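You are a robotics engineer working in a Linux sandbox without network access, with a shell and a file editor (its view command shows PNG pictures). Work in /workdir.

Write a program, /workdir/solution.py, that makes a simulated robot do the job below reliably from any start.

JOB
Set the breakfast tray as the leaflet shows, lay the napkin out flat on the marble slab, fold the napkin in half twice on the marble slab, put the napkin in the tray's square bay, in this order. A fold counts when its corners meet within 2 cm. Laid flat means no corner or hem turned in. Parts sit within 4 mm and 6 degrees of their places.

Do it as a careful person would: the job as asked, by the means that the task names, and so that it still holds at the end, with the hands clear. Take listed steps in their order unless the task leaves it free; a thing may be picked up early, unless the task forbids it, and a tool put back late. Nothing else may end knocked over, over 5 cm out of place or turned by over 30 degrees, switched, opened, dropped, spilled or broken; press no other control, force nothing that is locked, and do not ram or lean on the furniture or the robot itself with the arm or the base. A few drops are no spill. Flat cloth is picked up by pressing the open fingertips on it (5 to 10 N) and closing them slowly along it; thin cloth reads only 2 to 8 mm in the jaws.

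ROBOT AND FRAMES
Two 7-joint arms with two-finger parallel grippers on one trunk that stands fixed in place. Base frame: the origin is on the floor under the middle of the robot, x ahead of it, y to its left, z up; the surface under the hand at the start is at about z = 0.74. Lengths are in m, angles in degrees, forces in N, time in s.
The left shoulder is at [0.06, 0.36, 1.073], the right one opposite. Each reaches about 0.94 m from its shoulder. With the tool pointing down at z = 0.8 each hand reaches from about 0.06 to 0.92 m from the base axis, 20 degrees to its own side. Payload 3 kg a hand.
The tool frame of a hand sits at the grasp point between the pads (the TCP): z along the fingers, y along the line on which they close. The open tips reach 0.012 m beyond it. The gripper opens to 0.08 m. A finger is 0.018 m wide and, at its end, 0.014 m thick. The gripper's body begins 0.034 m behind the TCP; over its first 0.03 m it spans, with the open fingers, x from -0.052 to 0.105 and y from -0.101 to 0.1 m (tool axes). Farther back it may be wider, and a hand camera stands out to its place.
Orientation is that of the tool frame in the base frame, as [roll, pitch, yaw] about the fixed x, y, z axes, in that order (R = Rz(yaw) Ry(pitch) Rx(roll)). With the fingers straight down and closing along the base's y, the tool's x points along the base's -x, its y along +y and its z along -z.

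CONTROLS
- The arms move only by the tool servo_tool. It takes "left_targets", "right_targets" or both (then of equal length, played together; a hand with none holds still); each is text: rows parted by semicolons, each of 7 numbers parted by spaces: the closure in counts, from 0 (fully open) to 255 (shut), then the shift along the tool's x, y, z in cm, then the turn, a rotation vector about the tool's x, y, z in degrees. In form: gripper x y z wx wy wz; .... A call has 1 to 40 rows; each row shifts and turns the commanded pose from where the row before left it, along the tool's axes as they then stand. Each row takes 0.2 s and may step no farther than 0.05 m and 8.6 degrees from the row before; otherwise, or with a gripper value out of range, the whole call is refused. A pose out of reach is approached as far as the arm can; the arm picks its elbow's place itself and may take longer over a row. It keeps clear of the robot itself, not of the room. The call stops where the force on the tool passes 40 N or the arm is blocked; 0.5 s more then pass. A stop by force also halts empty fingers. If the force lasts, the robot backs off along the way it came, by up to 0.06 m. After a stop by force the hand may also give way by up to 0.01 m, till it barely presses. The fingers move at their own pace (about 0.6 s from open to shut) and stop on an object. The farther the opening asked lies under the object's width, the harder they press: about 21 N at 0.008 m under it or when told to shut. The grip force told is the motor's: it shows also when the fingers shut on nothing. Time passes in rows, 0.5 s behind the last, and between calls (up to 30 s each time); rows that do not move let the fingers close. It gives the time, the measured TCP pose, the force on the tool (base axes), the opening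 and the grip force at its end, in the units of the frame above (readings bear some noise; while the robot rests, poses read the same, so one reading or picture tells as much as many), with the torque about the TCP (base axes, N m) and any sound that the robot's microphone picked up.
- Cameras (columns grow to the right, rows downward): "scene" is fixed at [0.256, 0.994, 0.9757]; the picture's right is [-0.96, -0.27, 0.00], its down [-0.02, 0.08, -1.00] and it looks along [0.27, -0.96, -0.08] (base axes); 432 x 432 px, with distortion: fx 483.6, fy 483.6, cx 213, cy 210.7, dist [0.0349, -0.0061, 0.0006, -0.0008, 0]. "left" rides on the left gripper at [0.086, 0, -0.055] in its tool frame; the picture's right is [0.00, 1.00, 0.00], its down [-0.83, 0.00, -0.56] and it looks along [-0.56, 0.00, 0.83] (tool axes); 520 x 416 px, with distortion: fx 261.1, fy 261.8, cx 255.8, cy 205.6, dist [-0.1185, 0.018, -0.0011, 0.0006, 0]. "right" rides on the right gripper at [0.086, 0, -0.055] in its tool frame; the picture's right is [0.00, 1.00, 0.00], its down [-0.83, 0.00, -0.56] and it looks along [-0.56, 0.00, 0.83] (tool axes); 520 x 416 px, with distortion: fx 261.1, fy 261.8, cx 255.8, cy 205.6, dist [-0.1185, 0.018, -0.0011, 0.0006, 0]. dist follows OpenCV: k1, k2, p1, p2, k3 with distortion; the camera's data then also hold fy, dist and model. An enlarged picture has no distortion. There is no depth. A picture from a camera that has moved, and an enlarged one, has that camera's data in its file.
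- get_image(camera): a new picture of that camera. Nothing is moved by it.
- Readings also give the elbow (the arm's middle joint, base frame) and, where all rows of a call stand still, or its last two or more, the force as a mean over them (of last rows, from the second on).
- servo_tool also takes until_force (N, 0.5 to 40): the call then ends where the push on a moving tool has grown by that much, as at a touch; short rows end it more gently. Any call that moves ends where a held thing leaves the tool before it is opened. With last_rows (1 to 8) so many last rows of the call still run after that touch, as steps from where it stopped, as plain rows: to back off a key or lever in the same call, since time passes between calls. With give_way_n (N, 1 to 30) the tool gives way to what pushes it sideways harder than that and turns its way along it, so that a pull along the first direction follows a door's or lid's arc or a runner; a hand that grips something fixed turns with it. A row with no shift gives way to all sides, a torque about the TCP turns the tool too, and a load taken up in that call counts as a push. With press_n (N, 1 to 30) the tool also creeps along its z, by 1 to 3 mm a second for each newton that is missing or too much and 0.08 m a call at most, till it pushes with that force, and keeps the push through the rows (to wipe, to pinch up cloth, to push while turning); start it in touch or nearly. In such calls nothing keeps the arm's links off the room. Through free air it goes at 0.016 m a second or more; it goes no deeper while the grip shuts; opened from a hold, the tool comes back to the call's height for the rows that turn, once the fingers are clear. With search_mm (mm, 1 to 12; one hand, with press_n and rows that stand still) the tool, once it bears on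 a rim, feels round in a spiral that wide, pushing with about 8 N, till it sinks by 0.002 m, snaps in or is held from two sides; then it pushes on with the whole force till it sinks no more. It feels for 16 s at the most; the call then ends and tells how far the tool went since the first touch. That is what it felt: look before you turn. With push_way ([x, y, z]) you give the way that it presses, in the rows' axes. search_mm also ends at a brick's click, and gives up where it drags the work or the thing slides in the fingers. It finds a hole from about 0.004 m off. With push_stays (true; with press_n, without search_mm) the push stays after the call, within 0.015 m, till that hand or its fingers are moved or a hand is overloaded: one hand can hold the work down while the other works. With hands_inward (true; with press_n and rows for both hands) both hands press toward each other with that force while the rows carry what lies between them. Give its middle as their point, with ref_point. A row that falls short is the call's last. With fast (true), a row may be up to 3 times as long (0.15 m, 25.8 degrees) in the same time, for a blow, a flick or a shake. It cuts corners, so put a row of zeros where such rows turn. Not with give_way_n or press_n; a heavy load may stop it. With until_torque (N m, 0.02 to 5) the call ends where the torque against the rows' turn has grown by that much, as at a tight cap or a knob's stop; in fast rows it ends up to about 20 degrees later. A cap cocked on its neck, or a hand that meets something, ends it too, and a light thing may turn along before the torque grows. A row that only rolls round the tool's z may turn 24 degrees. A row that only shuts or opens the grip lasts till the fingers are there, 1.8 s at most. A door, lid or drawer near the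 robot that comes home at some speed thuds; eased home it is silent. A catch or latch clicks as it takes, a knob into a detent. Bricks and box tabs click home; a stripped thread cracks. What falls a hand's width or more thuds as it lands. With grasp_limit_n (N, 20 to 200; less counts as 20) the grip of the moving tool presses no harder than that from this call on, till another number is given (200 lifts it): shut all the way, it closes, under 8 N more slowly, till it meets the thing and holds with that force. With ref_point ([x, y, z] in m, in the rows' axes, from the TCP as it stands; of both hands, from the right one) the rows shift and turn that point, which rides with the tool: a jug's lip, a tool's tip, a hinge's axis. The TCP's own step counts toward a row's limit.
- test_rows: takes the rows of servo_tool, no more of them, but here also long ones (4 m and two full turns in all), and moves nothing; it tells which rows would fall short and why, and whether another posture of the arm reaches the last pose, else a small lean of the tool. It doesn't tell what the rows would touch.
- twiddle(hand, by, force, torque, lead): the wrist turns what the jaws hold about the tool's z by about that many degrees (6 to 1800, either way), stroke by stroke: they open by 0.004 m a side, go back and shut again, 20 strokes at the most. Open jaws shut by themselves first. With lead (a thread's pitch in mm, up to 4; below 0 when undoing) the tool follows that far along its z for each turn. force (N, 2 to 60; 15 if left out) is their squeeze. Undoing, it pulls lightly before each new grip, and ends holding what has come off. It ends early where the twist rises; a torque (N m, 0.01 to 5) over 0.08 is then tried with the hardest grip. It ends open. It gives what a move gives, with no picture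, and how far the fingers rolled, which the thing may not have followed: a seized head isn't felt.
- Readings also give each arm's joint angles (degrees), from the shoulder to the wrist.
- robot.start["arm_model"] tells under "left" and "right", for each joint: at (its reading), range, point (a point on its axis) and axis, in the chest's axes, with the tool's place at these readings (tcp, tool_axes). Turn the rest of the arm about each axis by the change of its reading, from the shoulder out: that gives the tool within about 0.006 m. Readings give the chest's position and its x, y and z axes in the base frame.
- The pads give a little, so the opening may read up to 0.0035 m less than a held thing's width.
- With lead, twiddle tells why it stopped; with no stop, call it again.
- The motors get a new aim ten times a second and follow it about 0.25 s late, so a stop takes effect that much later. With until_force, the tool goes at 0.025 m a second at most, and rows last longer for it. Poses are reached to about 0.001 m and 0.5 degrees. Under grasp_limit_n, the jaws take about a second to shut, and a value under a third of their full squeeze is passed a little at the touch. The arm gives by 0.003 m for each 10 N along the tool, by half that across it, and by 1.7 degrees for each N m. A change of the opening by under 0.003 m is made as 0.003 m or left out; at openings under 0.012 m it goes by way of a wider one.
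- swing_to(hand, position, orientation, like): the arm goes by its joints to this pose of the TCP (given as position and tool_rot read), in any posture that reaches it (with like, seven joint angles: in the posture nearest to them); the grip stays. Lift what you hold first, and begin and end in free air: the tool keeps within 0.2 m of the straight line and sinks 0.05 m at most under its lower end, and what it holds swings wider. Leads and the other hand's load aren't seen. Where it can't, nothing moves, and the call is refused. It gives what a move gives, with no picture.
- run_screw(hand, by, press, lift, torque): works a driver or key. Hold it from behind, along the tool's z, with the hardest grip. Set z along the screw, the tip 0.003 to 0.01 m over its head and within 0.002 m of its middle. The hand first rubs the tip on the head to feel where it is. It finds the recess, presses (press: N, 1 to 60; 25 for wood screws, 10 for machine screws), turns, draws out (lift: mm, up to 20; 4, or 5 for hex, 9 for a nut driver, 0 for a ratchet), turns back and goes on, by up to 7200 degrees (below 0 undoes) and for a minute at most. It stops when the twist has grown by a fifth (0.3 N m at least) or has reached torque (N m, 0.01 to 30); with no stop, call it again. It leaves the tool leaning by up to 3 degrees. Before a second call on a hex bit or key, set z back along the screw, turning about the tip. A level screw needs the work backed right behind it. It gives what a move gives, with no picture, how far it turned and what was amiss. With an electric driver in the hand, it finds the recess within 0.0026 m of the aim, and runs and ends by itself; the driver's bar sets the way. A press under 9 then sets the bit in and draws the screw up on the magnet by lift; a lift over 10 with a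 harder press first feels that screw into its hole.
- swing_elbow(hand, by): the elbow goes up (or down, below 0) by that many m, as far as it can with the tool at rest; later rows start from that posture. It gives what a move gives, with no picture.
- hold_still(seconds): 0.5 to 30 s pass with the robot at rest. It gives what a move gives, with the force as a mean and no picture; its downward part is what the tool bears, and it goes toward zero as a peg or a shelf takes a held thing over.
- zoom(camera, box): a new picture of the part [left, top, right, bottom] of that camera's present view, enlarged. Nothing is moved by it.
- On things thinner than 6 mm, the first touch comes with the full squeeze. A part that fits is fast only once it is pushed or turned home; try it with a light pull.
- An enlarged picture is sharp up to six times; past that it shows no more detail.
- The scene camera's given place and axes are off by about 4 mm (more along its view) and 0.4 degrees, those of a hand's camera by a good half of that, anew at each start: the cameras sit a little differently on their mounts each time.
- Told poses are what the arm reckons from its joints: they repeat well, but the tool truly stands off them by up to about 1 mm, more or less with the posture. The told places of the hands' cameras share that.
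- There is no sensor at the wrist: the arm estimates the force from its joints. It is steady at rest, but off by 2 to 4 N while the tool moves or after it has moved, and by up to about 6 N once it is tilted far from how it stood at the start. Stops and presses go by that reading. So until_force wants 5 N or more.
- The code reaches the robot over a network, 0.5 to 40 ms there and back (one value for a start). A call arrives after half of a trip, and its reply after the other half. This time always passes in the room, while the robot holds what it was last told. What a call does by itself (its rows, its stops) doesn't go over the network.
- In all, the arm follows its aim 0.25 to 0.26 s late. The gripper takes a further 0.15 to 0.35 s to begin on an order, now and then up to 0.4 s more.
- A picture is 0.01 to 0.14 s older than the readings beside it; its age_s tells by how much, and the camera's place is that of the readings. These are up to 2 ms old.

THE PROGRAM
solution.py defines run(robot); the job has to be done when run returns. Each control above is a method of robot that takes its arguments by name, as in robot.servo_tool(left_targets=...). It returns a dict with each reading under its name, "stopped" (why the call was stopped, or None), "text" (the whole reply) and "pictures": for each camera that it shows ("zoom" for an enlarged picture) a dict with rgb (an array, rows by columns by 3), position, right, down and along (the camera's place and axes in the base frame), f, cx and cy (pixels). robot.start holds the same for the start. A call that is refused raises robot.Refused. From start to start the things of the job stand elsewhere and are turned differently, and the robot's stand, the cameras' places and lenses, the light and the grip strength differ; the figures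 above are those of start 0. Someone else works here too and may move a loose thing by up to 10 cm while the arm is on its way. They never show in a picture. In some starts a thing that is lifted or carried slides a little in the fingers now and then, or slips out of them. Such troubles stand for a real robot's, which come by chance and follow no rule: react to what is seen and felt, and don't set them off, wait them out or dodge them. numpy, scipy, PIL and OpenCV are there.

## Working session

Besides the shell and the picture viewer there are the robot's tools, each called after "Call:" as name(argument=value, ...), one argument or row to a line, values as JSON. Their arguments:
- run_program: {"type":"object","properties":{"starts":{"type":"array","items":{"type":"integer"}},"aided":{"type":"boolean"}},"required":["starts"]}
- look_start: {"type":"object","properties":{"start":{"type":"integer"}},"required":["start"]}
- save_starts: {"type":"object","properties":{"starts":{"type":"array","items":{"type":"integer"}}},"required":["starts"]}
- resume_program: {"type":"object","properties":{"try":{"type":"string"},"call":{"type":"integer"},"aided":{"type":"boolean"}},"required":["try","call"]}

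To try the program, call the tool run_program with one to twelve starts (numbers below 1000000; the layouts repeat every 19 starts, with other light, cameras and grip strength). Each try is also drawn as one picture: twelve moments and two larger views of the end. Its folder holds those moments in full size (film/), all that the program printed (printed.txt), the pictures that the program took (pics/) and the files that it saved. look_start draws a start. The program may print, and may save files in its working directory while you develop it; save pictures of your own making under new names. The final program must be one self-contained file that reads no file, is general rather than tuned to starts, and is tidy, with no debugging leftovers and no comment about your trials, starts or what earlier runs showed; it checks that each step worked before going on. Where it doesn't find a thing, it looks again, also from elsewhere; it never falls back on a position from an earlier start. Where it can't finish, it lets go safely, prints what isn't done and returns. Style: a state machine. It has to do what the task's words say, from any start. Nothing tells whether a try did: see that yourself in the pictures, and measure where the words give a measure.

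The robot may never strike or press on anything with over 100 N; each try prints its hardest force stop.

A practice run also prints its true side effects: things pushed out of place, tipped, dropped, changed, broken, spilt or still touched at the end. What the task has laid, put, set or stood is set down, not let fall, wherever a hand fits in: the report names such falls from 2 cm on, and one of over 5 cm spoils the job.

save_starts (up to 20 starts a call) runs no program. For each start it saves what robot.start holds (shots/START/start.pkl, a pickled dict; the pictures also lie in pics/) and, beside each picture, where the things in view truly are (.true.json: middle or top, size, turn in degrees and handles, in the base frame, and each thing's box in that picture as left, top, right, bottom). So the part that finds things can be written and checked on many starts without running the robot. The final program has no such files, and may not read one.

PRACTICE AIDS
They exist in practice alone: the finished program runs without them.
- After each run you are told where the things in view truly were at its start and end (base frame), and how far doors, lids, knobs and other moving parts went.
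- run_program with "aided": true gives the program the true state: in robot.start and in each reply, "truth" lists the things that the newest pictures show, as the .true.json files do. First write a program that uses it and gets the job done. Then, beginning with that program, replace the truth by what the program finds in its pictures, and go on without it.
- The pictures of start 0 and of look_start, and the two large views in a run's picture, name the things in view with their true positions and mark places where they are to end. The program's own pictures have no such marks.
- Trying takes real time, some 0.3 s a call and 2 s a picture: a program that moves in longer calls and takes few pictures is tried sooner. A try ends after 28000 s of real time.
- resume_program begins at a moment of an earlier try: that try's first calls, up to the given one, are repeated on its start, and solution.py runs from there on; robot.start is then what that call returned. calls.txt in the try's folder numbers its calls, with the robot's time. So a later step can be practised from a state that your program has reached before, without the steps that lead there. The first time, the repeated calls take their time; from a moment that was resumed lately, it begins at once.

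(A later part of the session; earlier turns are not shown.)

```bash
cd /workdir; cat src/10_base.py
```

```text
"""Sets the breakfast tray, lays the napkin flat, folds it twice and puts it in the tray's bay."""
import collections
import contextlib
import copy
import enum
import itertools

import cv2
import numpy as np
from scipy import ndimage, optimize
from scipy.spatial.transform import Rotation

TABLE = 0.74
UP = np.array([0.0, 0.0, 1.0])
HANDS = ("left", "right")
SIDE = {"left": 1, "right": -1}
OTHER = {"left": "right", "right": "left"}
SHOULDER = {"left": np.array([0.06, 0.36]), "right": np.array([0.06, -0.36])}
WRIST_RANGE = {"left": (-195, 105), "right": (-105, 195)}
OPEN = 0.08
TIP = 0.012
CAMERA_AT = np.array([0.0855, 0.0, -0.054])
CAMERA_PITCH = 34.0


class Trouble(Exception):
    """A step did not work out."""


# ---------------------------------------------------------------- geometry

def unit(degrees):
    a = np.radians(degrees)
    return np.stack([np.cos(a), np.sin(a)], -1)


def bearing(v):
    v = np.asarray(v)
    return np.degrees(np.arctan2(v[..., 1], v[..., 0]))


def wrap(degrees, period=360.0):
    return (degrees + period / 2) % period - period / 2


def norm(v):
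    return np.linalg.norm(v, axis=-1)


def lift(xy, z):
    xy = np.asarray(xy, float)[..., :2]
    return np.concatenate([xy, np.broadcast_to(z, xy.shape[:-1])[..., None]], -1)


def to_world(frame, points):
    """Points given in a planar frame (x, y, heading) as points of the base frame."""
    points = np.array(points, float)
    points[..., :2] = frame[:2] + points[..., :1] * unit(frame[2]) + points[..., 1:2] * unit(frame[2] + 90)
    return points


def to_frame(frame, points):
    points = np.array(points, float)
    d = points[..., :2] - frame[:2]
    points[..., :2] = np.stack([d @ unit(frame[2]), d @ unit(frame[2] + 90)], -1)
    return points


def turned(v, about, degrees):
    return Rotation.from_rotvec(np.multiply(about, degrees), degrees=True).apply(v)


def pose(xy, z, yaw, pitch=0.0, lean=(0.0, 0.0)):
    """A tool pose as (x, y, z, yaw, tilt about x, tilt about y).

    Yaw is the way the camera faces. Pitch tilts the wrist that way, about the closing line; lean tilts it
    toward a direction of the base frame, by the vector's length in degrees.
    """
    toward = pitch * unit(yaw) + lean
    return np.array([xy[0], xy[1], z, yaw, -toward[1], toward[0]], float)


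def shifted(p, dx=0.0, dy=0.0, dz=0.0):
    return p + [dx, dy, dz, 0, 0, 0]


def at_height(p, z):
    return shifted(p, dz=z - p[2])


def axes(p):
    tilt = Rotation.from_rotvec([p[4], p[5], 0], degrees=True)
    return (tilt * Rotation.from_euler("z", p[3], degrees=True)).as_matrix() @ np.diag([-1.0, 1.0, -1.0])


def pose_from(position, rot, near_yaw):
    matrix = Rotation.from_euler("xyz", rot, degrees=True).as_matrix()
    up = -matrix[:, 2]
    axis = np.cross([0, 0, 1], up)
    tilt = axis / max(norm(axis), 1e-9) * np.arccos(np.clip(up[2], -1, 1))
    yaw = bearing(-(Rotation.from_rotvec(-tilt).as_matrix() @ matrix)[:, 0])
    return np.array([*position, near_yaw + wrap(yaw - near_yaw), *np.degrees(tilt[:2])])


def viewpoint(target, distance, yaw, slant=0.0):
    """The pose whose camera looks at a table point from that far, slanted from straight down."""
    p = pose((0, 0), 0, yaw, CAMERA_PITCH - slant)
    back = np.array([*(-np.sin(np.radians(slant)) * unit(yaw)), np.cos(np.radians(slant))])
    p[:3] = lift(target, TABLE) + distance * back - axes(p) @ CAMERA_AT
    return p


def wrist_allows(hand, p):
    low, high = WRIST_RANGE[hand]
    return low <= p[3] - bearing(p[:2] - SHOULDER[hand]) <= high


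# ---------------------------------------------------------------- pictures

def box_points(x, y, z):
    return np.array([[a, b, c] for a in x for b in y for c in z])


class View:
    """A picture of a hand camera with its place, corrected by that camera's calibration.

    Its tones are the logs of red over green and of green over blue, both zero on marble, and of the brightness.
    """

    def __init__(self, picture, tool, opening, correction, white):
        self.rgb, self.white = picture["rgb"], white
        self.size = np.array(self.rgb.shape[1::-1])
        self.focal = np.array([picture["f"], picture.get("fy", picture["f"])])
        self.middle = np.array([picture["cx"], picture["cy"]])
        self.dist = np.array(picture.get("dist", np.zeros(5)), float)
        self.told_position = np.array(picture["position"], float)
        self.told_axes = np.array([picture["right"], picture["down"], picture["along"]], float).T
        self.tool, self.opening, self.floor = tool, opening, 0.0
        self.correct(correction)
        self.free = self._unhidden()
        log = np.log(cv2.GaussianBlur(self.rgb.astype(np.float32), (0, 0), 0.9) + 8)
        red, green, blue = np.moveaxis(log, -1, 0)
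        self.tones = np.float32(np.stack([red - green - white[0], green - blue - white[1], log.mean(-1)], -1))

    def correct(self, correction):
        """Applies a shift and a turn of the camera on its mount, and a shift in the base frame."""
        self.correction = correction
        self.position = self.told_position + self.told_axes @ correction[:3] + correction[6:]
        self.axes = self.told_axes @ Rotation.from_rotvec(correction[3:6]).as_matrix()

    def project(self, points):
        d = np.float32((np.asarray(points) - self.position) @ self.axes)
        depth = np.maximum(d[..., 2], 1e-3)
        x, y = np.clip(d[..., 0] / depth, -2, 2), np.clip(d[..., 1] / depth, -2, 2)
        k1, k2, p1, p2, _ = self.dist.tolist()
        r2 = x * x + y * y
        k = 1 + k1 * r2 + k2 * r2 * r2
        bent = [x * k + 2 * p1 * x * y + p2 * (r2 + 2 * x * x), y * k + p1 * (r2 + 2 * y * y) + 2 * p2 * x * y]
        return np.stack(bent, -1) * self.focal + self.middle

    def ground(self, pixels, z=TABLE):
        """Where the rays of these pixels meet the level z."""
        flat = ((np.asarray(pixels, float) - self.middle) / self.focal).reshape(-1, 1, 2)
        rays = lift(cv2.undistortPoints(flat, np.eye(3), self.dist)[:, 0], 1.0) @ self.axes.T
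        return (self.position + rays * ((z - self.position[2]) / rays[:, 2:]))[:, :2]

    def _unhidden(self):
        """The pixels that the hand's own fingers and body leave free."""
        free = np.ones(self.rgb.shape[:2], np.uint8)
        gap = self.opening / 2
        blocks = [box_points((-0.03, 0.022), (y, y + 0.04), (-0.04, -0.032)) for y in np.arange(-0.1, 0.09, 0.04)]
        for s in (-1, 1):
            pad = box_points((-0.011, 0.011), (s * (gap - 0.002), s * (gap + 0.016)), (-0.009, 0.014))
            root = box_points((-0.012, 0.012), (s * (gap + 0.004), s * (gap + 0.028)), (-0.04, -0.026))
            blocks += [pad, np.vstack([pad[::2], root])]
        for block in blocks:
            self._hide(free, self.tool[:3] + block @ axes(self.tool).T)
        free[[0, -1]] = free[:, [0, -1]] = 0
        return free

    def _hide(self, free, points):
        cv2.fillConvexPoly(free, cv2.convexHull(np.round(self.project(points)).astype(np.int32)), 0)

    def behind(self, bodies, floor=0.0):
        """The same view without what lies under the floor, or what these bodies, each given by its points, cover."""
        view = copy.copy(self)
        view.free, view.floor = self.free.copy(), floor
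        for points in bodies:
            self._hide(view.free, points)
        return view

    def sample(self, image, pixels, border=cv2.BORDER_REPLICATE):
        flat = np.asarray(pixels, np.float32).reshape(-1, 2)
        padded = np.pad(flat, ((0, -len(flat) % 512), (0, 0))).reshape(-1, 512, 2)
        values = cv2.remap(image, padded, None, cv2.INTER_LINEAR, borderMode=border)
        return values.reshape(-1, *image.shape[2:])[:len(flat)].reshape(*pixels.shape[:-1], *image.shape[2:])

    def sees(self, pixels):
        return self.sample(self.free, pixels, cv2.BORDER_CONSTANT) > 0

    def tones_at(self, points):
        """The tones at these points, and which of the points are in sight."""
        pixels = self.project(points)
        return self.sample(self.tones, pixels), self.sees(pixels) & (points[..., 2] > self.floor)

    def contrast(self, points, normals, reach, sharp=False):
        """How plainly an edge shows across each point, from 0 to 1, and which of the points are in sight.

        With sharp, what goes on changing outside the edge, as in soft shade or in print, does not count.
        """
        weights = np.float32([2.5, 2.0, 1.0])
        (inner, seen), (outer, seen_too) = (self.tones_at(points + s * reach * normals) for s in (-1, 1))
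        step = norm((inner - outer) * weights)
        noise = norm((self.tones_at(points + 3 * reach * normals)[0] - outer) * weights) if sharp else 0.0
        return (step - noise) / (step + noise + 0.15), seen & seen_too


def make_grid(low, high, step):
    x, y = (np.arange(a, b + step / 2, step) for a, b in zip(low, high))
    return np.stack(np.meshgrid(x, y, indexing="ij"), -1)


# ---------------------------------------------------------------- the arms

def counts(opening):
    return int(round(np.clip(255 * (1 - opening / OPEN), 0, 255)))


class Arms:
    """Moves the hands to poses of the base frame and takes their pictures."""

    def __init__(self, robot):
        self.robot = robot
        self.reading = robot.start
        self.aim = {hand: np.zeros(6) for hand in HANDS}
        self.aim = {hand: self.measured(hand) for hand in HANDS}
        self.closure = {hand: counts(self.opening(hand)) for hand in HANDS}
        self.correction = {hand: np.zeros(9) for hand in HANDS}
        self.white = {hand: np.array([0.11, 0.12]) for hand in HANDS}
        self.lens = {}

    def measured(self, hand):
        return pose_from(self.reading[hand + "_position"], self.reading[hand + "_tool_rot"], self.aim[hand][3])

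    def opening(self, hand):
        return self.reading[hand + "_grip_width"]

    def force(self, hand):
        return np.array(self.reading.get(hand + "_mean force", self.reading[hand + "_force"]))

    def _track(self, paths, step, turn):
        """The poses, row by row, that take each hand through its waypoints in step with the other."""
        tracks = {hand: [self.aim[hand]] for hand in paths}
        for goals in zip(*paths.values()):
            spans = [goal - track[-1] for goal, track in zip(goals, tracks.values())]
            n = max(max(norm(s[:3]) / step, np.hypot(s[3], norm(s[4:])) * 1.15 / turn) for s in spans)
            n = max(1, int(np.ceil(n - 1e-6)))
            for span, track in zip(spans, tracks.values()):
                start = track[-1]
                track += [start + span * (i + 1) / n for i in range(n)]
        return tracks

    def _rows(self, hand, track, closure=None):
        """The rows of a track, in the course of which the fingers go evenly to the closure, if one is given."""
        rows = []
        closures = np.linspace(self.closure[hand], self.closure[hand] if closure is None else closure, len(track))
        for a, b, fingers in zip(track, track[1:], closures[1:]):
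            shift = axes(a).T @ (b[:3] - a[:3]) * 100
            turn = Rotation.from_matrix(axes(a).T @ axes(b)).as_rotvec(degrees=True)
            rows.append(f"{fingers:.0f} " + " ".join(f"{v:.4f}" for v in (*shift, *turn)))
        return rows

    def _servo(self, rows, **options):
        self.reading = self.robot.servo_tool(**{h + "_targets": ";".join(r) for h, r in rows.items()}, **options)
        if "40 N" in (self.reading["stopped"] or ""): print("HARD", self.reading["clock"], options, self.reading["stopped"][:150])  #dev
        return self.reading["stopped"]

    def move_both(self, paths, step=0.045, turn=8.4, settle=0, **options):
        """Runs the waypoints of one hand or both. Tells why the move ended early, or None."""
        tracks = self._track(paths, step, turn)
        tracks = {hand: track + [track[-1]] * settle for hand, track in tracks.items()}
        for first in range(0, len(next(iter(tracks.values()))) - 1, 40):
            part = {hand: track[first:first + 41] for hand, track in tracks.items()}
            stopped = self._servo({hand: self._rows(hand, track) for hand, track in part.items()}, **options)
            for hand, track in part.items():
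                self.aim[hand] = track[-1]
                miss = self.measured(hand) - track[-1]
                if stopped or norm(miss[:3]) > 0.003 or norm(miss[3:]) > 1.5:
                    self.aim[hand] = self.measured(hand)
                if not stopped and (norm(miss[:3]) > 0.012 or norm(miss[3:]) > 5):
                    stopped = "fell short"
                    print("SHORT", hand, miss, track[-1], [l for l in self.reading["text"].split("\n") if "reach" in l or hand + "_joint" in l])  #dev
            if stopped:
                return stopped
        return None

    def move(self, hand, *waypoints, **options):
        return self.move_both({hand: waypoints}, **options)

    def twist(self, hand):
        """How far the upper arm or the forearm is rolled out of the arm's upright plane."""
        return np.abs(self.reading[hand + "_joint angles"])[[2, 4]].max()

    def raise_elbow(self, hand):
        if self.twist(hand) > 25:
            print("  elbow", hand, self.reading[hand + "_joint angles"], self.reading["clock"], end=" ")  #dev
            with contextlib.suppress(self.robot.Refused):
                self.reading = self.robot.swing_elbow(hand=hand, by=0.2)
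            print("->", self.reading[hand + "_joint angles"], self.reading["clock"], np.round((self.measured(hand) - self.aim[hand]) * [1000, 1000, 1000, 1, 1, 1], 1))  #dev

    def swing(self, hand, goal, roll=0.0):
        """Goes to the goal by the joints, into the posture with the elbow upright and the forearm rolled that far."""
        rot = Rotation.from_matrix(axes(goal)).as_euler("xyz", degrees=True)
        s, aside = SIDE[hand], float(bearing(goal[:2] - SHOULDER[hand]))
        like = [-s * aside, 0, 0, 145, roll, 40, s * (float(goal[3]) - aside) - roll]
        try:
            self.reading = self.robot.swing_to(hand=hand, position=goal[:3].tolist(), orientation=rot.tolist(), like=like)
        except self.robot.Refused as refusal:
            raise Trouble(f"the {hand} arm finds no way back") from refusal
        self.aim[hand] = goal.copy()
        self.aim[hand] = self.measured(hand)
        print("  SWING", hand, self.aim[hand], self.reading[hand + "_joint angles"])  #dev

    def home_in(self, hand, goal, tolerance=0.0006):
        """Takes out what a free hand's measured pose still lacks of the goal."""
        for _ in range(3):
            miss = goal - self.measured(hand)
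            if norm(miss[:3]) < tolerance and norm(miss[3:]) < 0.6:
                break
            if self.move(hand, self.aim[hand] + miss, settle=1):
                return
        self.aim[hand] = goal.copy()

    def reaches(self, paths):
        """Whether the arms can follow these waypoints from where they are."""
        if not all(wrist_allows(hand, p) for hand, path in paths.items() for p in path):
            return False
        tracks = self._track(paths, 0.15, 30)
        rows = {hand + "_targets": ";".join(self._rows(hand, track)) for hand, track in tracks.items()}
        try:
            return "fall short" not in self.robot.test_rows(**rows)["text"]
        except self.robot.Refused:
            return False

    def set_opening(self, hand, opening):
        """The opening that the next move goes to."""
        self.closure[hand] = counts(opening)

    def grip(self, hands, *openings, **options):
        """Takes the fingers of these hands through the openings while the arms stand still."""
        for hand in hands:
            self.set_opening(hand, openings[-1])
        return self._servo({hand: [f"{counts(w)} 0 0 0 0 0 0" for w in openings] for hand in hands}, **options)

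    def move_fingers(self, goals, opening, steps, **options):
        """Takes the fingers evenly to that opening while their hands move to the goals."""
        rows = {hand: self._rows(hand, np.linspace(self.aim[hand], goal, steps + 1), counts(opening))
                for hand, goal in goals.items()}
        for hand, goal in goals.items():
            self.set_opening(hand, opening)
            rows[hand] += self._rows(hand, [goal] * 3)
        stopped = self._servo(rows, **options)
        for hand, goal in goals.items():
            self.aim[hand] = self.measured(hand) if stopped or options else goal
        return stopped

    def look(self, hand):
        picture = self.robot.get_image(camera=hand)["pictures"][hand]
        return View(picture, self.measured(hand), self.opening(hand), self.correction[hand], self.white[hand])

    def zoom(self, hand, points):
        """An enlarged picture that takes in these points, as far as the camera sees them."""
        whole = self.lens.get(hand) or self.look(hand)
        self.lens[hand] = whole
        tool = self.measured(hand)
        in_tool = (np.reshape(points, (-1, 3)) - tool[:3]) @ axes(tool)
        pixels = whole.project(whole.tool[:3] + in_tool @ axes(whole.tool).T)
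        low, high = np.clip(pixels.min(0), 0, whole.size), np.clip(pixels.max(0), 0, whole.size)
        span = whole.size * np.clip(np.max((high - low) / whole.size), 0.17, 1.0)
        corner = np.clip((low + high - span) / 2, 0, whole.size - span)
        box = [int(v) for v in (*corner, *(corner + span))]
        picture = self.robot.zoom(camera=hand, box=box)["pictures"]["zoom"]
        return View(picture, tool, self.opening(hand), self.correction[hand], self.white[hand])
```

```bash
cd /workdir; sed -n 1,420p src/70_napkin.py
```

```text
# ---------------------------------------------------------------- handling the napkin

TOUCH = TABLE + TIP
HOVER = TABLE + 0.09
JAWS = 0.04
PINCH_WAYS = ((0.01, 0.01, 45), (0.012, 0.007, 0), (0.007, 0.012, 90))
TABLE_EDGE = -0.225
OVERHANG = 0.017
SCOOP_LEANS, CARRY_LEAN = (-30, -25, -20), -10
READY_X, READY_Z = 0.39, 0.13
FOLDED_SIZE = NAPKIN * np.array([[1, 1], [1, 0.5], [0.5, 0.5]])


def pinch_pose(frame, way, yaw, pitch=0.0, lean=(0.0, 0.0)):
    """The pose, near that yaw, that closes on a corner. The way gives the place from its tip and the inward line."""
    return pose(to_world(frame, way[:2]), TOUCH, yaw + wrap(frame[2] + way[2] + 90 - yaw, 180), pitch, lean)


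def adjacent(a, b):
    return sum(a.kind) % 2 != sum(b.kind) % 2


def hanging_yaw(hand, pair):
    """The yaw at which to take that hand's corner for the jaws to come square to the hem as it hangs between the hands."""
    frame = pair[hand].frame
    x, y = to_frame(frame, pair[OTHER[hand]].frame[:2])
    hem, turn = (frame[2], 45) if x > y else (frame[2] + 90, -45)
    return -90 * SIDE[hand] - turn - wrap(-90 * SIDE[hand] - hem)


def side_by_side(frame, z, half, lean=0.0):
    """The poses of both hands on either side of a frame, closing along it and leaning ahead.

    Close hands lean apart. A hand far out leans inward, so that its wrist stays bent.
    """
    poses = {}
    for hand, s in SIDE.items():
        place = to_world(frame, (0, s * half))
        outward = 6 if 0 < half < 0.1 else -120 * max(s * place[1] - 0.13, 0)
        poses[hand] = pose(place, TABLE + z, frame[2] - 90 * s, 0, lean * unit(frame[2]) + outward * unit(frame[2] + 90 * s))
    return poses


def ahead(frame, distance):
    return np.append(to_world(frame, (distance, 0)), frame[2])


def paths(*stages):
    return {hand: [stage[hand] for stage in stages] for hand in stages[0]}


class NapkinHandler:
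    """Spreads, folds and stows the napkin.

    A pinch off the flat leaves a crease, so it is used only to open the heap. For all else an end is slid out
    over the table's edge, where a finger gets under it.
    """

    FOLD_PATH = ((0.14, 0.135, CARRY_LEAN), (0.085, 0.085, CARRY_LEAN), (0.045, 0.048, 0), (0.019, 0.023, 0))

    def __init__(self, cell):
        self.cell, self.arms, self.room = cell, cell.arms, cell.room
        self.view = self.sheet = self.end = None
        self.heading = self.expected_y = 0.0
        self.folds = None
        self.missed = []

    @property
    def line(self):
        """How far left of the slab's middle the napkin is worked on, so that both arms are at ease."""
        return np.clip(-self.room.slab[1], 0.015, 0.045)

    @property
    def top(self):
        return CLOTH + 0.003 * (self.folds or 0)

    def place(self, x, y):
        """A frame on the slab that faces away from the robot."""
        return np.append(self.room.on_slab(x, y), self.room.slab[2])

    # looking

    def overview(self, hand, x=0.0, y=0.0):
        """An enlarged picture of the slab, or of a place beside it, from above."""
        room = self.room
        self.arms.set_opening(hand, OPEN)
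        for attempt, (distance, slant) in enumerate(((0.47, 24), (0.47, 24), (0.47, 31), (0.44, 38))):
            if attempt == 1:
                self.cell.park(hand)
            if self.cell.travel(hand, viewpoint(room.on_slab(x + 0.09, y), distance, 0, slant)):
                if self.arms.twist(hand) > 45:
                    self.arms.swing(hand, self.arms.aim[hand])
                return self.arms.zoom(hand, lift(to_world(room.slab, rectangle((x - 0.03, y), (0.44, 0.54))), TABLE))
        raise Trouble("there is no view of the slab")

    def ground(self):
        """The part of the table on which the napkin may lie."""
        return to_world(self.room.slab, make_grid((TABLE_EDGE + 0.003, -0.5), (self.leaflet_foot() + 0.03, 0.34), 0.0015))

    def survey(self):
        """Finds the napkin as it lies now, following it where it runs out of the picture."""
        room, y, elsewhere = self.room, self.expected_y, [0.0, -0.27, 0.25]
        for _ in range(6):
            hand = "left" if y > 0.05 and room.on_slab(0, y)[1] > 0.1 else "right"
            self.cell.park(OTHER[hand])
            self.view = self.overview(hand, y=y)
            self.sheet = find_sheet(self.view, self.ground(), self.heading)
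            note(self.view, (), "survey")  #dev
            print("  sheet", self.sheet and (to_frame(room.slab, self.sheet.frame), self.sheet.size, round(self.sheet.fill, 3)))  #dev
            if self.sheet:
                across = to_frame(room.slab, self.sheet.points)[:, 1]
                if np.abs(across - y).max() < 0.26:
                    self.heading = self.sheet.frame[2]
                    return
                y = (across.min() + across.max()) / 2
            else:
                elsewhere = [other for other in elsewhere if other != y]
                if not elsewhere:
                    break
                y = elsewhere[0]
        raise Trouble("the napkin is nowhere to be seen")

    def leaflet_foot(self):
        """How far ahead of the slab's middle the leaflet begins."""
        room = self.room
        return min(to_frame(room.slab, to_world(room.leaflet, [[0, -0.17], [0, 0.17]]))[:, 0])

    def open_corner(self, far, hand):
        """That corner of the napkin's rectangle, told by its checks."""
        guess = sheet_corner(self.sheet, far, hand)
        return max((fit_corner(self.view, guess._replace(kind=kind), 0.014, 8) for kind in KINDS), key=lambda c: c.score)

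    def on_slab(self):
        return np.all(np.abs(to_frame(self.room.slab, self.sheet.points)) < SLAB / 2 + 0.008)

    def reaches_edge(self):
        return to_frame(self.room.slab, self.sheet.points)[:, 0].min() < TABLE_EDGE + 0.006

    def has_size(self, folds):
        """Whether the napkin is a smooth rectangle, as large as that many folds leave it."""
        excess = self.sheet.size - FOLDED_SIZE[folds]
        return self.sheet.fill > 0.86 and np.all((excess > -0.016) & (excess < 0.026))

    def lies_flat(self):
        """Whether the napkin shows its whole square, with all four corners turned out."""
        if not self.has_size(0):
            return False
        corners = [self.open_corner(far, hand) for far in (False, True) for hand in HANDS]
        print("  flat", *["%d%d %.2f %s" % (*c.kind, c.score, c.frame) for c in corners])  #dev
        return min(corner.score for corner in corners) > 0.75

    def find_hem(self):
        """Notes a hem that lies straight and faces the robot, with both corners out. False where there is none."""
        corners = find_corners(self.view, self.sheet.points.min(0) - 0.02, self.sheet.points.max(0) + 0.02)
        for left, right in itertools.permutations([corner for corner in corners if corner.score > 0.85], 2):
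            across = (left.frame - right.frame)[:2]
            askew = wrap(bearing(across) - 90 - np.array([left.frame[2] + 90, right.frame[2], self.room.slab[2]]))
            if adjacent(left, right) and abs(norm(across) - NAPKIN) < 0.012 and np.all(np.abs(askew) < (10, 10, 35)):
                self.end = end_between(self.view, left.frame[:2], right.frame[:2], self.top)
                return True
        return False

    def note_near_end(self):
        """Notes the end of the flat or folded napkin that is to be lifted next."""
        if self.folds == 0:
            corners = [self.open_corner(False, hand) for hand in HANDS]
        else:
            corners = [fit_corner(self.view, sheet_corner(self.sheet, False, hand), 0.009, 5) for hand in HANDS]
        note(self.view, corners, "end")  #dev
        self.end = end_between(self.view, *(corner.frame[:2] for corner in corners), self.top)

    def follows_end(self):
        self.end = self.end and follow_end(self.view, self.end, self.top)
        return self.end is not None

    def end_places(self, *insets):
        """Where the noted end lies in the slab's frame, that far in from its left and its right side."""
        return {hand: to_frame(self.room.slab, to_world(self.end.frame, (0, SIDE[hand] * (self.end.width / 2 - inset))))
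                for hand, inset in zip(HANDS, insets or (0, 0))}

    def overhangs(self):
        """Whether the noted end sticks out over the table's edge as far as the fingers need."""
        places = np.array(list(self.end_places().values()))
        print("  end", *places)  #dev
        return np.all(np.abs(TABLE_EDGE - places[:, 0] - OVERHANG) < 0.0045)

    def off_bay(self):
        """Where the napkin's middle lies from the middle of the tray's bay."""
        return to_frame(self.room.tray, self.sheet.frame[:2]) - BAY

    def in_bay(self):
        reach = np.abs(to_frame(self.room.tray, self.sheet.points) - BAY).max(-1)
        print("  bay", self.off_bay(), np.percentile(reach, [99, 99.8, 100]))  #dev
        return np.percentile(reach, 99.8) < BAY_SIDE / 2

    # the fingers

    def stances(self, hand, corner, yaw):
        """The ways, pitches and poses in which the hand has room to pinch there, with both fingers on the table."""
        for way, turn, pitch in itertools.product(PINCH_WAYS, (0, -180, 180), (0, -15, 15)):
            p = pinch_pose(corner.frame, way, yaw + turn, pitch)
            nearest = to_frame(self.room.slab, p[:2])[0] - JAWS / 2 * abs(unit(p[3])[1])
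            if (nearest > TABLE_EDGE + 0.003 and wrist_allows(hand, p) and arm_strain(hand, p) < 1
                    and self.room.clearance(shifted(p, dz=0.01), hand_points(JAWS)) > 0.005):
                yield way, pitch, p

    def hover(self, hand, corner, yaw):
        """Takes the hand over the cloth in the first way that has room. Gives that way and the hand's pitch."""
        self.arms.set_opening(hand, JAWS)
        for way, pitch, p in self.stances(hand, corner, yaw):
            if self.cell.travel(hand, at_height(p, HOVER)) and self.arms.reaches({hand: [p]}):
                return way, pitch
        raise Trouble(f"the {hand} hand cannot get at the napkin")

    def touch(self, hand, p):
        """Lowers the fingertips until they bear on the cloth."""
        if self.arms.move(hand, shifted(p, dz=0.03), settle=2):
            raise Trouble("something is in the way of the fingers")
        self.arms.move(hand, shifted(p, dz=-0.008), step=0.004, until_force=5)

    def pinch(self, hand, p):
        """Presses the open fingertips on the cloth, closes them along it and lifts it a little."""
        arms = self.arms
        self.touch(hand, p)
        arms.grip([hand], JAWS, JAWS, 0.014, 0, 0, 0, press_n=7)
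        arms.aim[hand] = arms.measured(hand)
        print("  PINCH", hand, p, arms.aim[hand][2], arms.opening(hand))  #dev
        arms.move(hand, shifted(p, dz=0.025), step=0.01, settle=1)
        print("    width", arms.opening(hand))  #dev
        return self.holds(hand)

    def holds(self, hand):
        return self.arms.closure[hand] == counts(0) and self.arms.opening(hand) > 0.0001

    def half_span(self):
        return norm((self.arms.aim["left"] - self.arms.aim["right"])[:2]) / 2

    def rise(self, hand):
        """Opens the fingers and takes them off the cloth."""
        arms = self.arms
        arms.set_opening(hand, JAWS)
        arms.move(hand, arms.aim[hand], at_height(arms.aim[hand], max(arms.aim[hand][2], HOVER)), settle=2)

    def release(self, hand):
        self.arms.grip([hand], JAWS, JAWS)
        self.rise(hand)
        with self.cell.keeping_off(OTHER[hand]):
            self.cell.park(hand)

    def carry(self, waypoints, **options):
        stopped = self.arms.move_both(waypoints, **options)
        print("  carry", *[(self.arms.measured(h)[:4], self.arms.opening(h)) for h in waypoints], stopped or "")  #dev
        if stopped or not all(self.holds(hand) for hand in waypoints):
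            raise Trouble(f"the napkin was not carried ({stopped or 'it slipped'})")

    def let_go(self, strokes, opening=0.03):
        """Opens the fingers and strokes the cloth that they held flat, each hand by its own shift."""
        arms = self.arms
        for hand in strokes:
            arms.set_opening(hand, opening)
        arms.move_both({hand: [arms.aim[hand]] for hand in strokes}, settle=3)
        ends = {hand: shifted(arms.aim[hand], *stroke) for hand, stroke in strokes.items()}
        arms.move_both({hand: [end] for hand, end in ends.items()}, step=0.008)
        arms.move_both({hand: [at_height(end, HOVER)] for hand, end in ends.items()}, step=0.02)

    def slide(self, start, goal, floor=TABLE, yaw=0.0):
        """Presses the open fingers on the napkin at one frame and slides it to the other.

        The cloth lags a little behind the fingers, so they go that much farther, and never by a short way.
        """
        arms, hand = self.arms, "right"
        turn = 1.04 * (goal[2] - start[2])
        via = start[:2] if norm((goal - start)[:2]) > 0.025 or floor > TABLE else goal[:2] + 0.025 * unit(self.room.slab[2])
        beyond = goal[:2] + 0.003 * unit(bearing(goal[:2] - via))
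        first = pose(start, floor + TIP, yaw - turn / 2)
        arms.set_opening(hand, 0.07)
        if not self.cell.travel(hand, at_height(first, HOVER)):
            raise Trouble("the hand cannot get over the napkin")
        self.touch(hand, first)
        z = arms.aim[hand][2]
        stopped = arms.move(hand, pose(via, z, first[3]), pose(beyond, z, yaw + turn / 2), step=0.008, turn=4, press_n=4, settle=1)
        arms.aim[hand] = arms.measured(hand)
        print("  slide", stopped, arms.aim[hand])  #dev
        arms.move(hand, at_height(arms.aim[hand], HOVER), step=0.02)
        self.heading += goal[2] - start[2]

    def slide_to_middle(self):
        """Slides the napkin onto the slab, as near to its middle as the leaflet allows."""
        far = min(self.leaflet_foot() - 0.006, 0.14)
        self.slide(self.sheet.frame, self.place(far - self.sheet.size[0] / 2, self.line))

    def drag(self, start, goal, half):
        """Presses the fingers of both hands on the napkin, on either side of one frame, and draws it to the other."""
        arms = self.arms
        first, last = (side_by_side(frame, TIP + 0.003 * (self.folds or 0), half) for frame in (start, goal))
        for hand in ("right", "left"):
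            arms.set_opening(hand, 0.02)
            with self.cell.keeping_off(OTHER[hand]):
                if not self.cell.travel(hand, at_height(first[hand], HOVER)):
                    raise Trouble(f"the {hand} hand cannot get over the napkin")
            self.touch(hand, first[hand])
            lag = 0.0015 * unit(bearing(last[hand] - first[hand]))
            last[hand] = at_height(shifted(last[hand], *lag), arms.aim[hand][2])
        stopped = arms.move_both(paths(last), step=0.008, turn=4, press_n=4, settle=1)
        arms.aim = {hand: arms.measured(hand) for hand in HANDS}
        print("  drag", stopped, *[(arms.aim[h] - last[h])[:3] * 1000 for h in HANDS], arms.force("left"), arms.force("right"))  #dev
        arms.move_both({hand: [at_height(arms.aim[hand], HOVER)] for hand in HANDS}, step=0.02)
        self.heading += goal[2] - start[2]

    def offer(self):
        """Slides the napkin till the noted end sticks out over the table's edge: by its middle where it has to be turned."""
        end, self.end = self.end, None
        goal = self.place(TABLE_EDGE - OVERHANG, self.line)
        if self.folds == 2 or abs(wrap(goal[2] - end.frame[2])) > 40:
            self.slide(*(ahead(frame, FOLDED_SIZE[self.folds][0] / 2) for frame in (end.frame, goal)))
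        else:
            self.drag(ahead(end.frame, 0.055), ahead(goal, 0.055), max(end.width / 2 - 0.035, 0.065))
        self.end = end._replace(frame=goal)

    def under_end(self, hands, lean, out, z, opening=OPEN):
        """The poses at the noted end that have the lower fingertips that far out from the table's edge and that far over it."""
        places = self.end_places(*((0.022, 0.012) if self.folds == 1 else (0.016 if len(hands) == 2 else self.end.width / 2,) * 2))
        leaning = side_by_side(self.place(0, self.line), 0, (places["left"] - places["right"])[1] / 2, lean)
        poses = {}
        for hand in hands:
            _, across, along = axes(leaning[hand]).T
            tip = lift(self.room.on_slab(TABLE_EDGE - out, places[hand][1]), TABLE + z)
            poses[hand] = np.append(tip + SIDE[hand] * opening / 2 * across - TIP * along, leaning[hand][3:])
        return poses

    def scoop(self, hands):
        """Gets a finger of each hand under the overhanging end, lifts that on it and shuts the jaws on it."""
        arms, folds = self.arms, self.folds or 0
        depth, height = 0.028 - 0.003 * folds, 0.007 + 0.005 * folds
        way = ((0.042, 0.02), (0.019, -depth), (0.007, -depth), (0.007, -0.004), (0.002, height))
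        for hand in hands:
            ready = self.place(max(-0.17, READY_X - self.room.slab[0]), self.line)
            arms.swing(hand, side_by_side(ready, READY_Z, 0.16, SCOOP_LEANS[0])[hand], -120)
            arms.set_opening(hand, OPEN)
        for lean in SCOOP_LEANS:
            stages = [self.under_end(hands, lean, *place) for place in way]
            if arms.reaches(paths(stages[0], self.under_end(hands, lean, 0.024, -depth - 0.005))):
                break
        stopped = arms.move_both(paths(stages[0]), step=0.03) or arms.move_both(paths(*stages[1:]), step=0.006, settle=1)
        print("  joints", lean, *[arms.reading[hand + "_joint angles"] for hand in hands], stopped)  #dev
        snap(arms.robot, "under")  #dev
        if stopped or arms.move_fingers(self.under_end(hands, lean, *way[-1], 0), 0, 18):
            raise Trouble("the fingers did not get under the napkin")
        intool(self, "shut")  #dev
        [fingers(self, hand, "shut") for hand in hands]  #dev
        if not all(self.holds(hand) for hand in hands):
            raise Trouble("the napkin's end was not caught")

    def lift_end(self, x, z):
        """Lifts the noted end by both sides to that place and draws it taut.

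        Gives the line between the hands, how far left of the end's middle that is, and half of their span.
        """
        arms, end = self.arms, self.end
        self.scoop(("right", "left"))
        self.end, self.folds = None, None
        middle, half = (arms.aim["left"] + arms.aim["right"])[:2] / 2, self.half_span()
        line, aside = to_frame(self.room.slab, middle)[1], to_frame(end.frame, middle)[1]
        self.carry(paths(side_by_side(self.place(-0.215, line), 0.08, half, CARRY_LEAN),
                         side_by_side(self.place(x, line), z, half, CARRY_LEAN)), step=0.02, settle=2)
        arms.move_both(paths(side_by_side(self.place(x, line), z, half + 0.013, CARRY_LEAN)), step=0.0015, until_force=5)
        print("  taut", half, self.half_span(), end.width, aside, arms.force("left"), arms.force("right"))  #dev
        intool(self, "taut")  #dev
        return line, aside, self.half_span() - 0.0015

    # laying it flat

    def take(self, hand, grip, yaw):
        """Takes the napkin by a corner, where a close look shows that, or by a place on its rim, each time deeper in."""
        self.missed.append(grip.frame[:2])
        print("  take", hand, grip)  #dev
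        way, pitch = self.hover(hand, grip, yaw)
        for depth in (0.0, 0.008, 0.016):
            if grip.kind:
                view = self.arms.look(hand)
                grip, depth = fit_corner(view, grip, 0.024, 12), 0.0
                note(view, [grip])  #dev
                if grip.score < 0.55:
                    break
            if self.pinch(hand, pinch_pose(grip.frame, np.add(way, (depth, depth, 0)), self.arms.aim[hand][3], pitch)):
                return
            self.rise(hand)
        raise Trouble("the napkin was not caught")

    def best_pair(self, grips):
        """The grips for both hands that are most like the two ends of one hem, or None."""
        middle, options = self.sheet.points.mean(0), []
        for left, right in itertools.permutations(grips, 2):
            across = (left.frame - right.frame)[:2]
            if 0.2 < norm(across) < 0.335 and (not (left.kind and right.kind) or adjacent(left, right)):
                aside = abs((middle - left.frame[:2]) @ unit(bearing(across) + 90))
                through_middle = max(norm(across) - 0.25, 0) * max(0.05 - aside, 0)
                worth = left.score + right.score + across[1] - 5 * max(0.03 - across[1], 0) - 300 * through_middle
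                options.append((worth, {"left": left, "right": right}))
        for worth, pair in sorted(options, key=lambda option: -option[0])[:200]:
            if all(any(self.stances(hand, grip, hanging_yaw(hand, pair))) for hand, grip in pair.items()):
                print("  pair", round(worth, 2))  #dev
                return pair
        return None

    def draw_out(self, hand):
        """Lifts the napkin by what the hand holds of it, and lays it out toward the hand's own side."""
        arms, s = self.arms, SIDE[hand]
        places = ((-0.15, -0.1, 0.42), (-0.1, -0.02, 0.26), (0.0, 0.11, 0.08), (0.03, 0.15, 0.05), (0.03, 0.15, 0.02))
        path = [pose(self.room.on_slab(x, 0.02 + s * y), TABLE + z, -45 * s) for x, y, z in places]
        self.carry({hand: [at_height(arms.aim[hand], max(arms.aim[hand][2], TABLE + 0.2)), *path]}, step=0.03, settle=2)
        self.let_go({hand: (0.01, 0.02 * s)})
        self.missed.clear()

    def shake_out(self, grips):
        """Takes the napkin by the best grip alone and draws it out."""
        for grip in grips:
            hand = "left" if grip.frame[1] > self.room.slab[1] - 0.03 else "right"
            if any(self.stances(hand, grip, -90 * SIDE[hand])):
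                self.cell.park(OTHER[hand])
```

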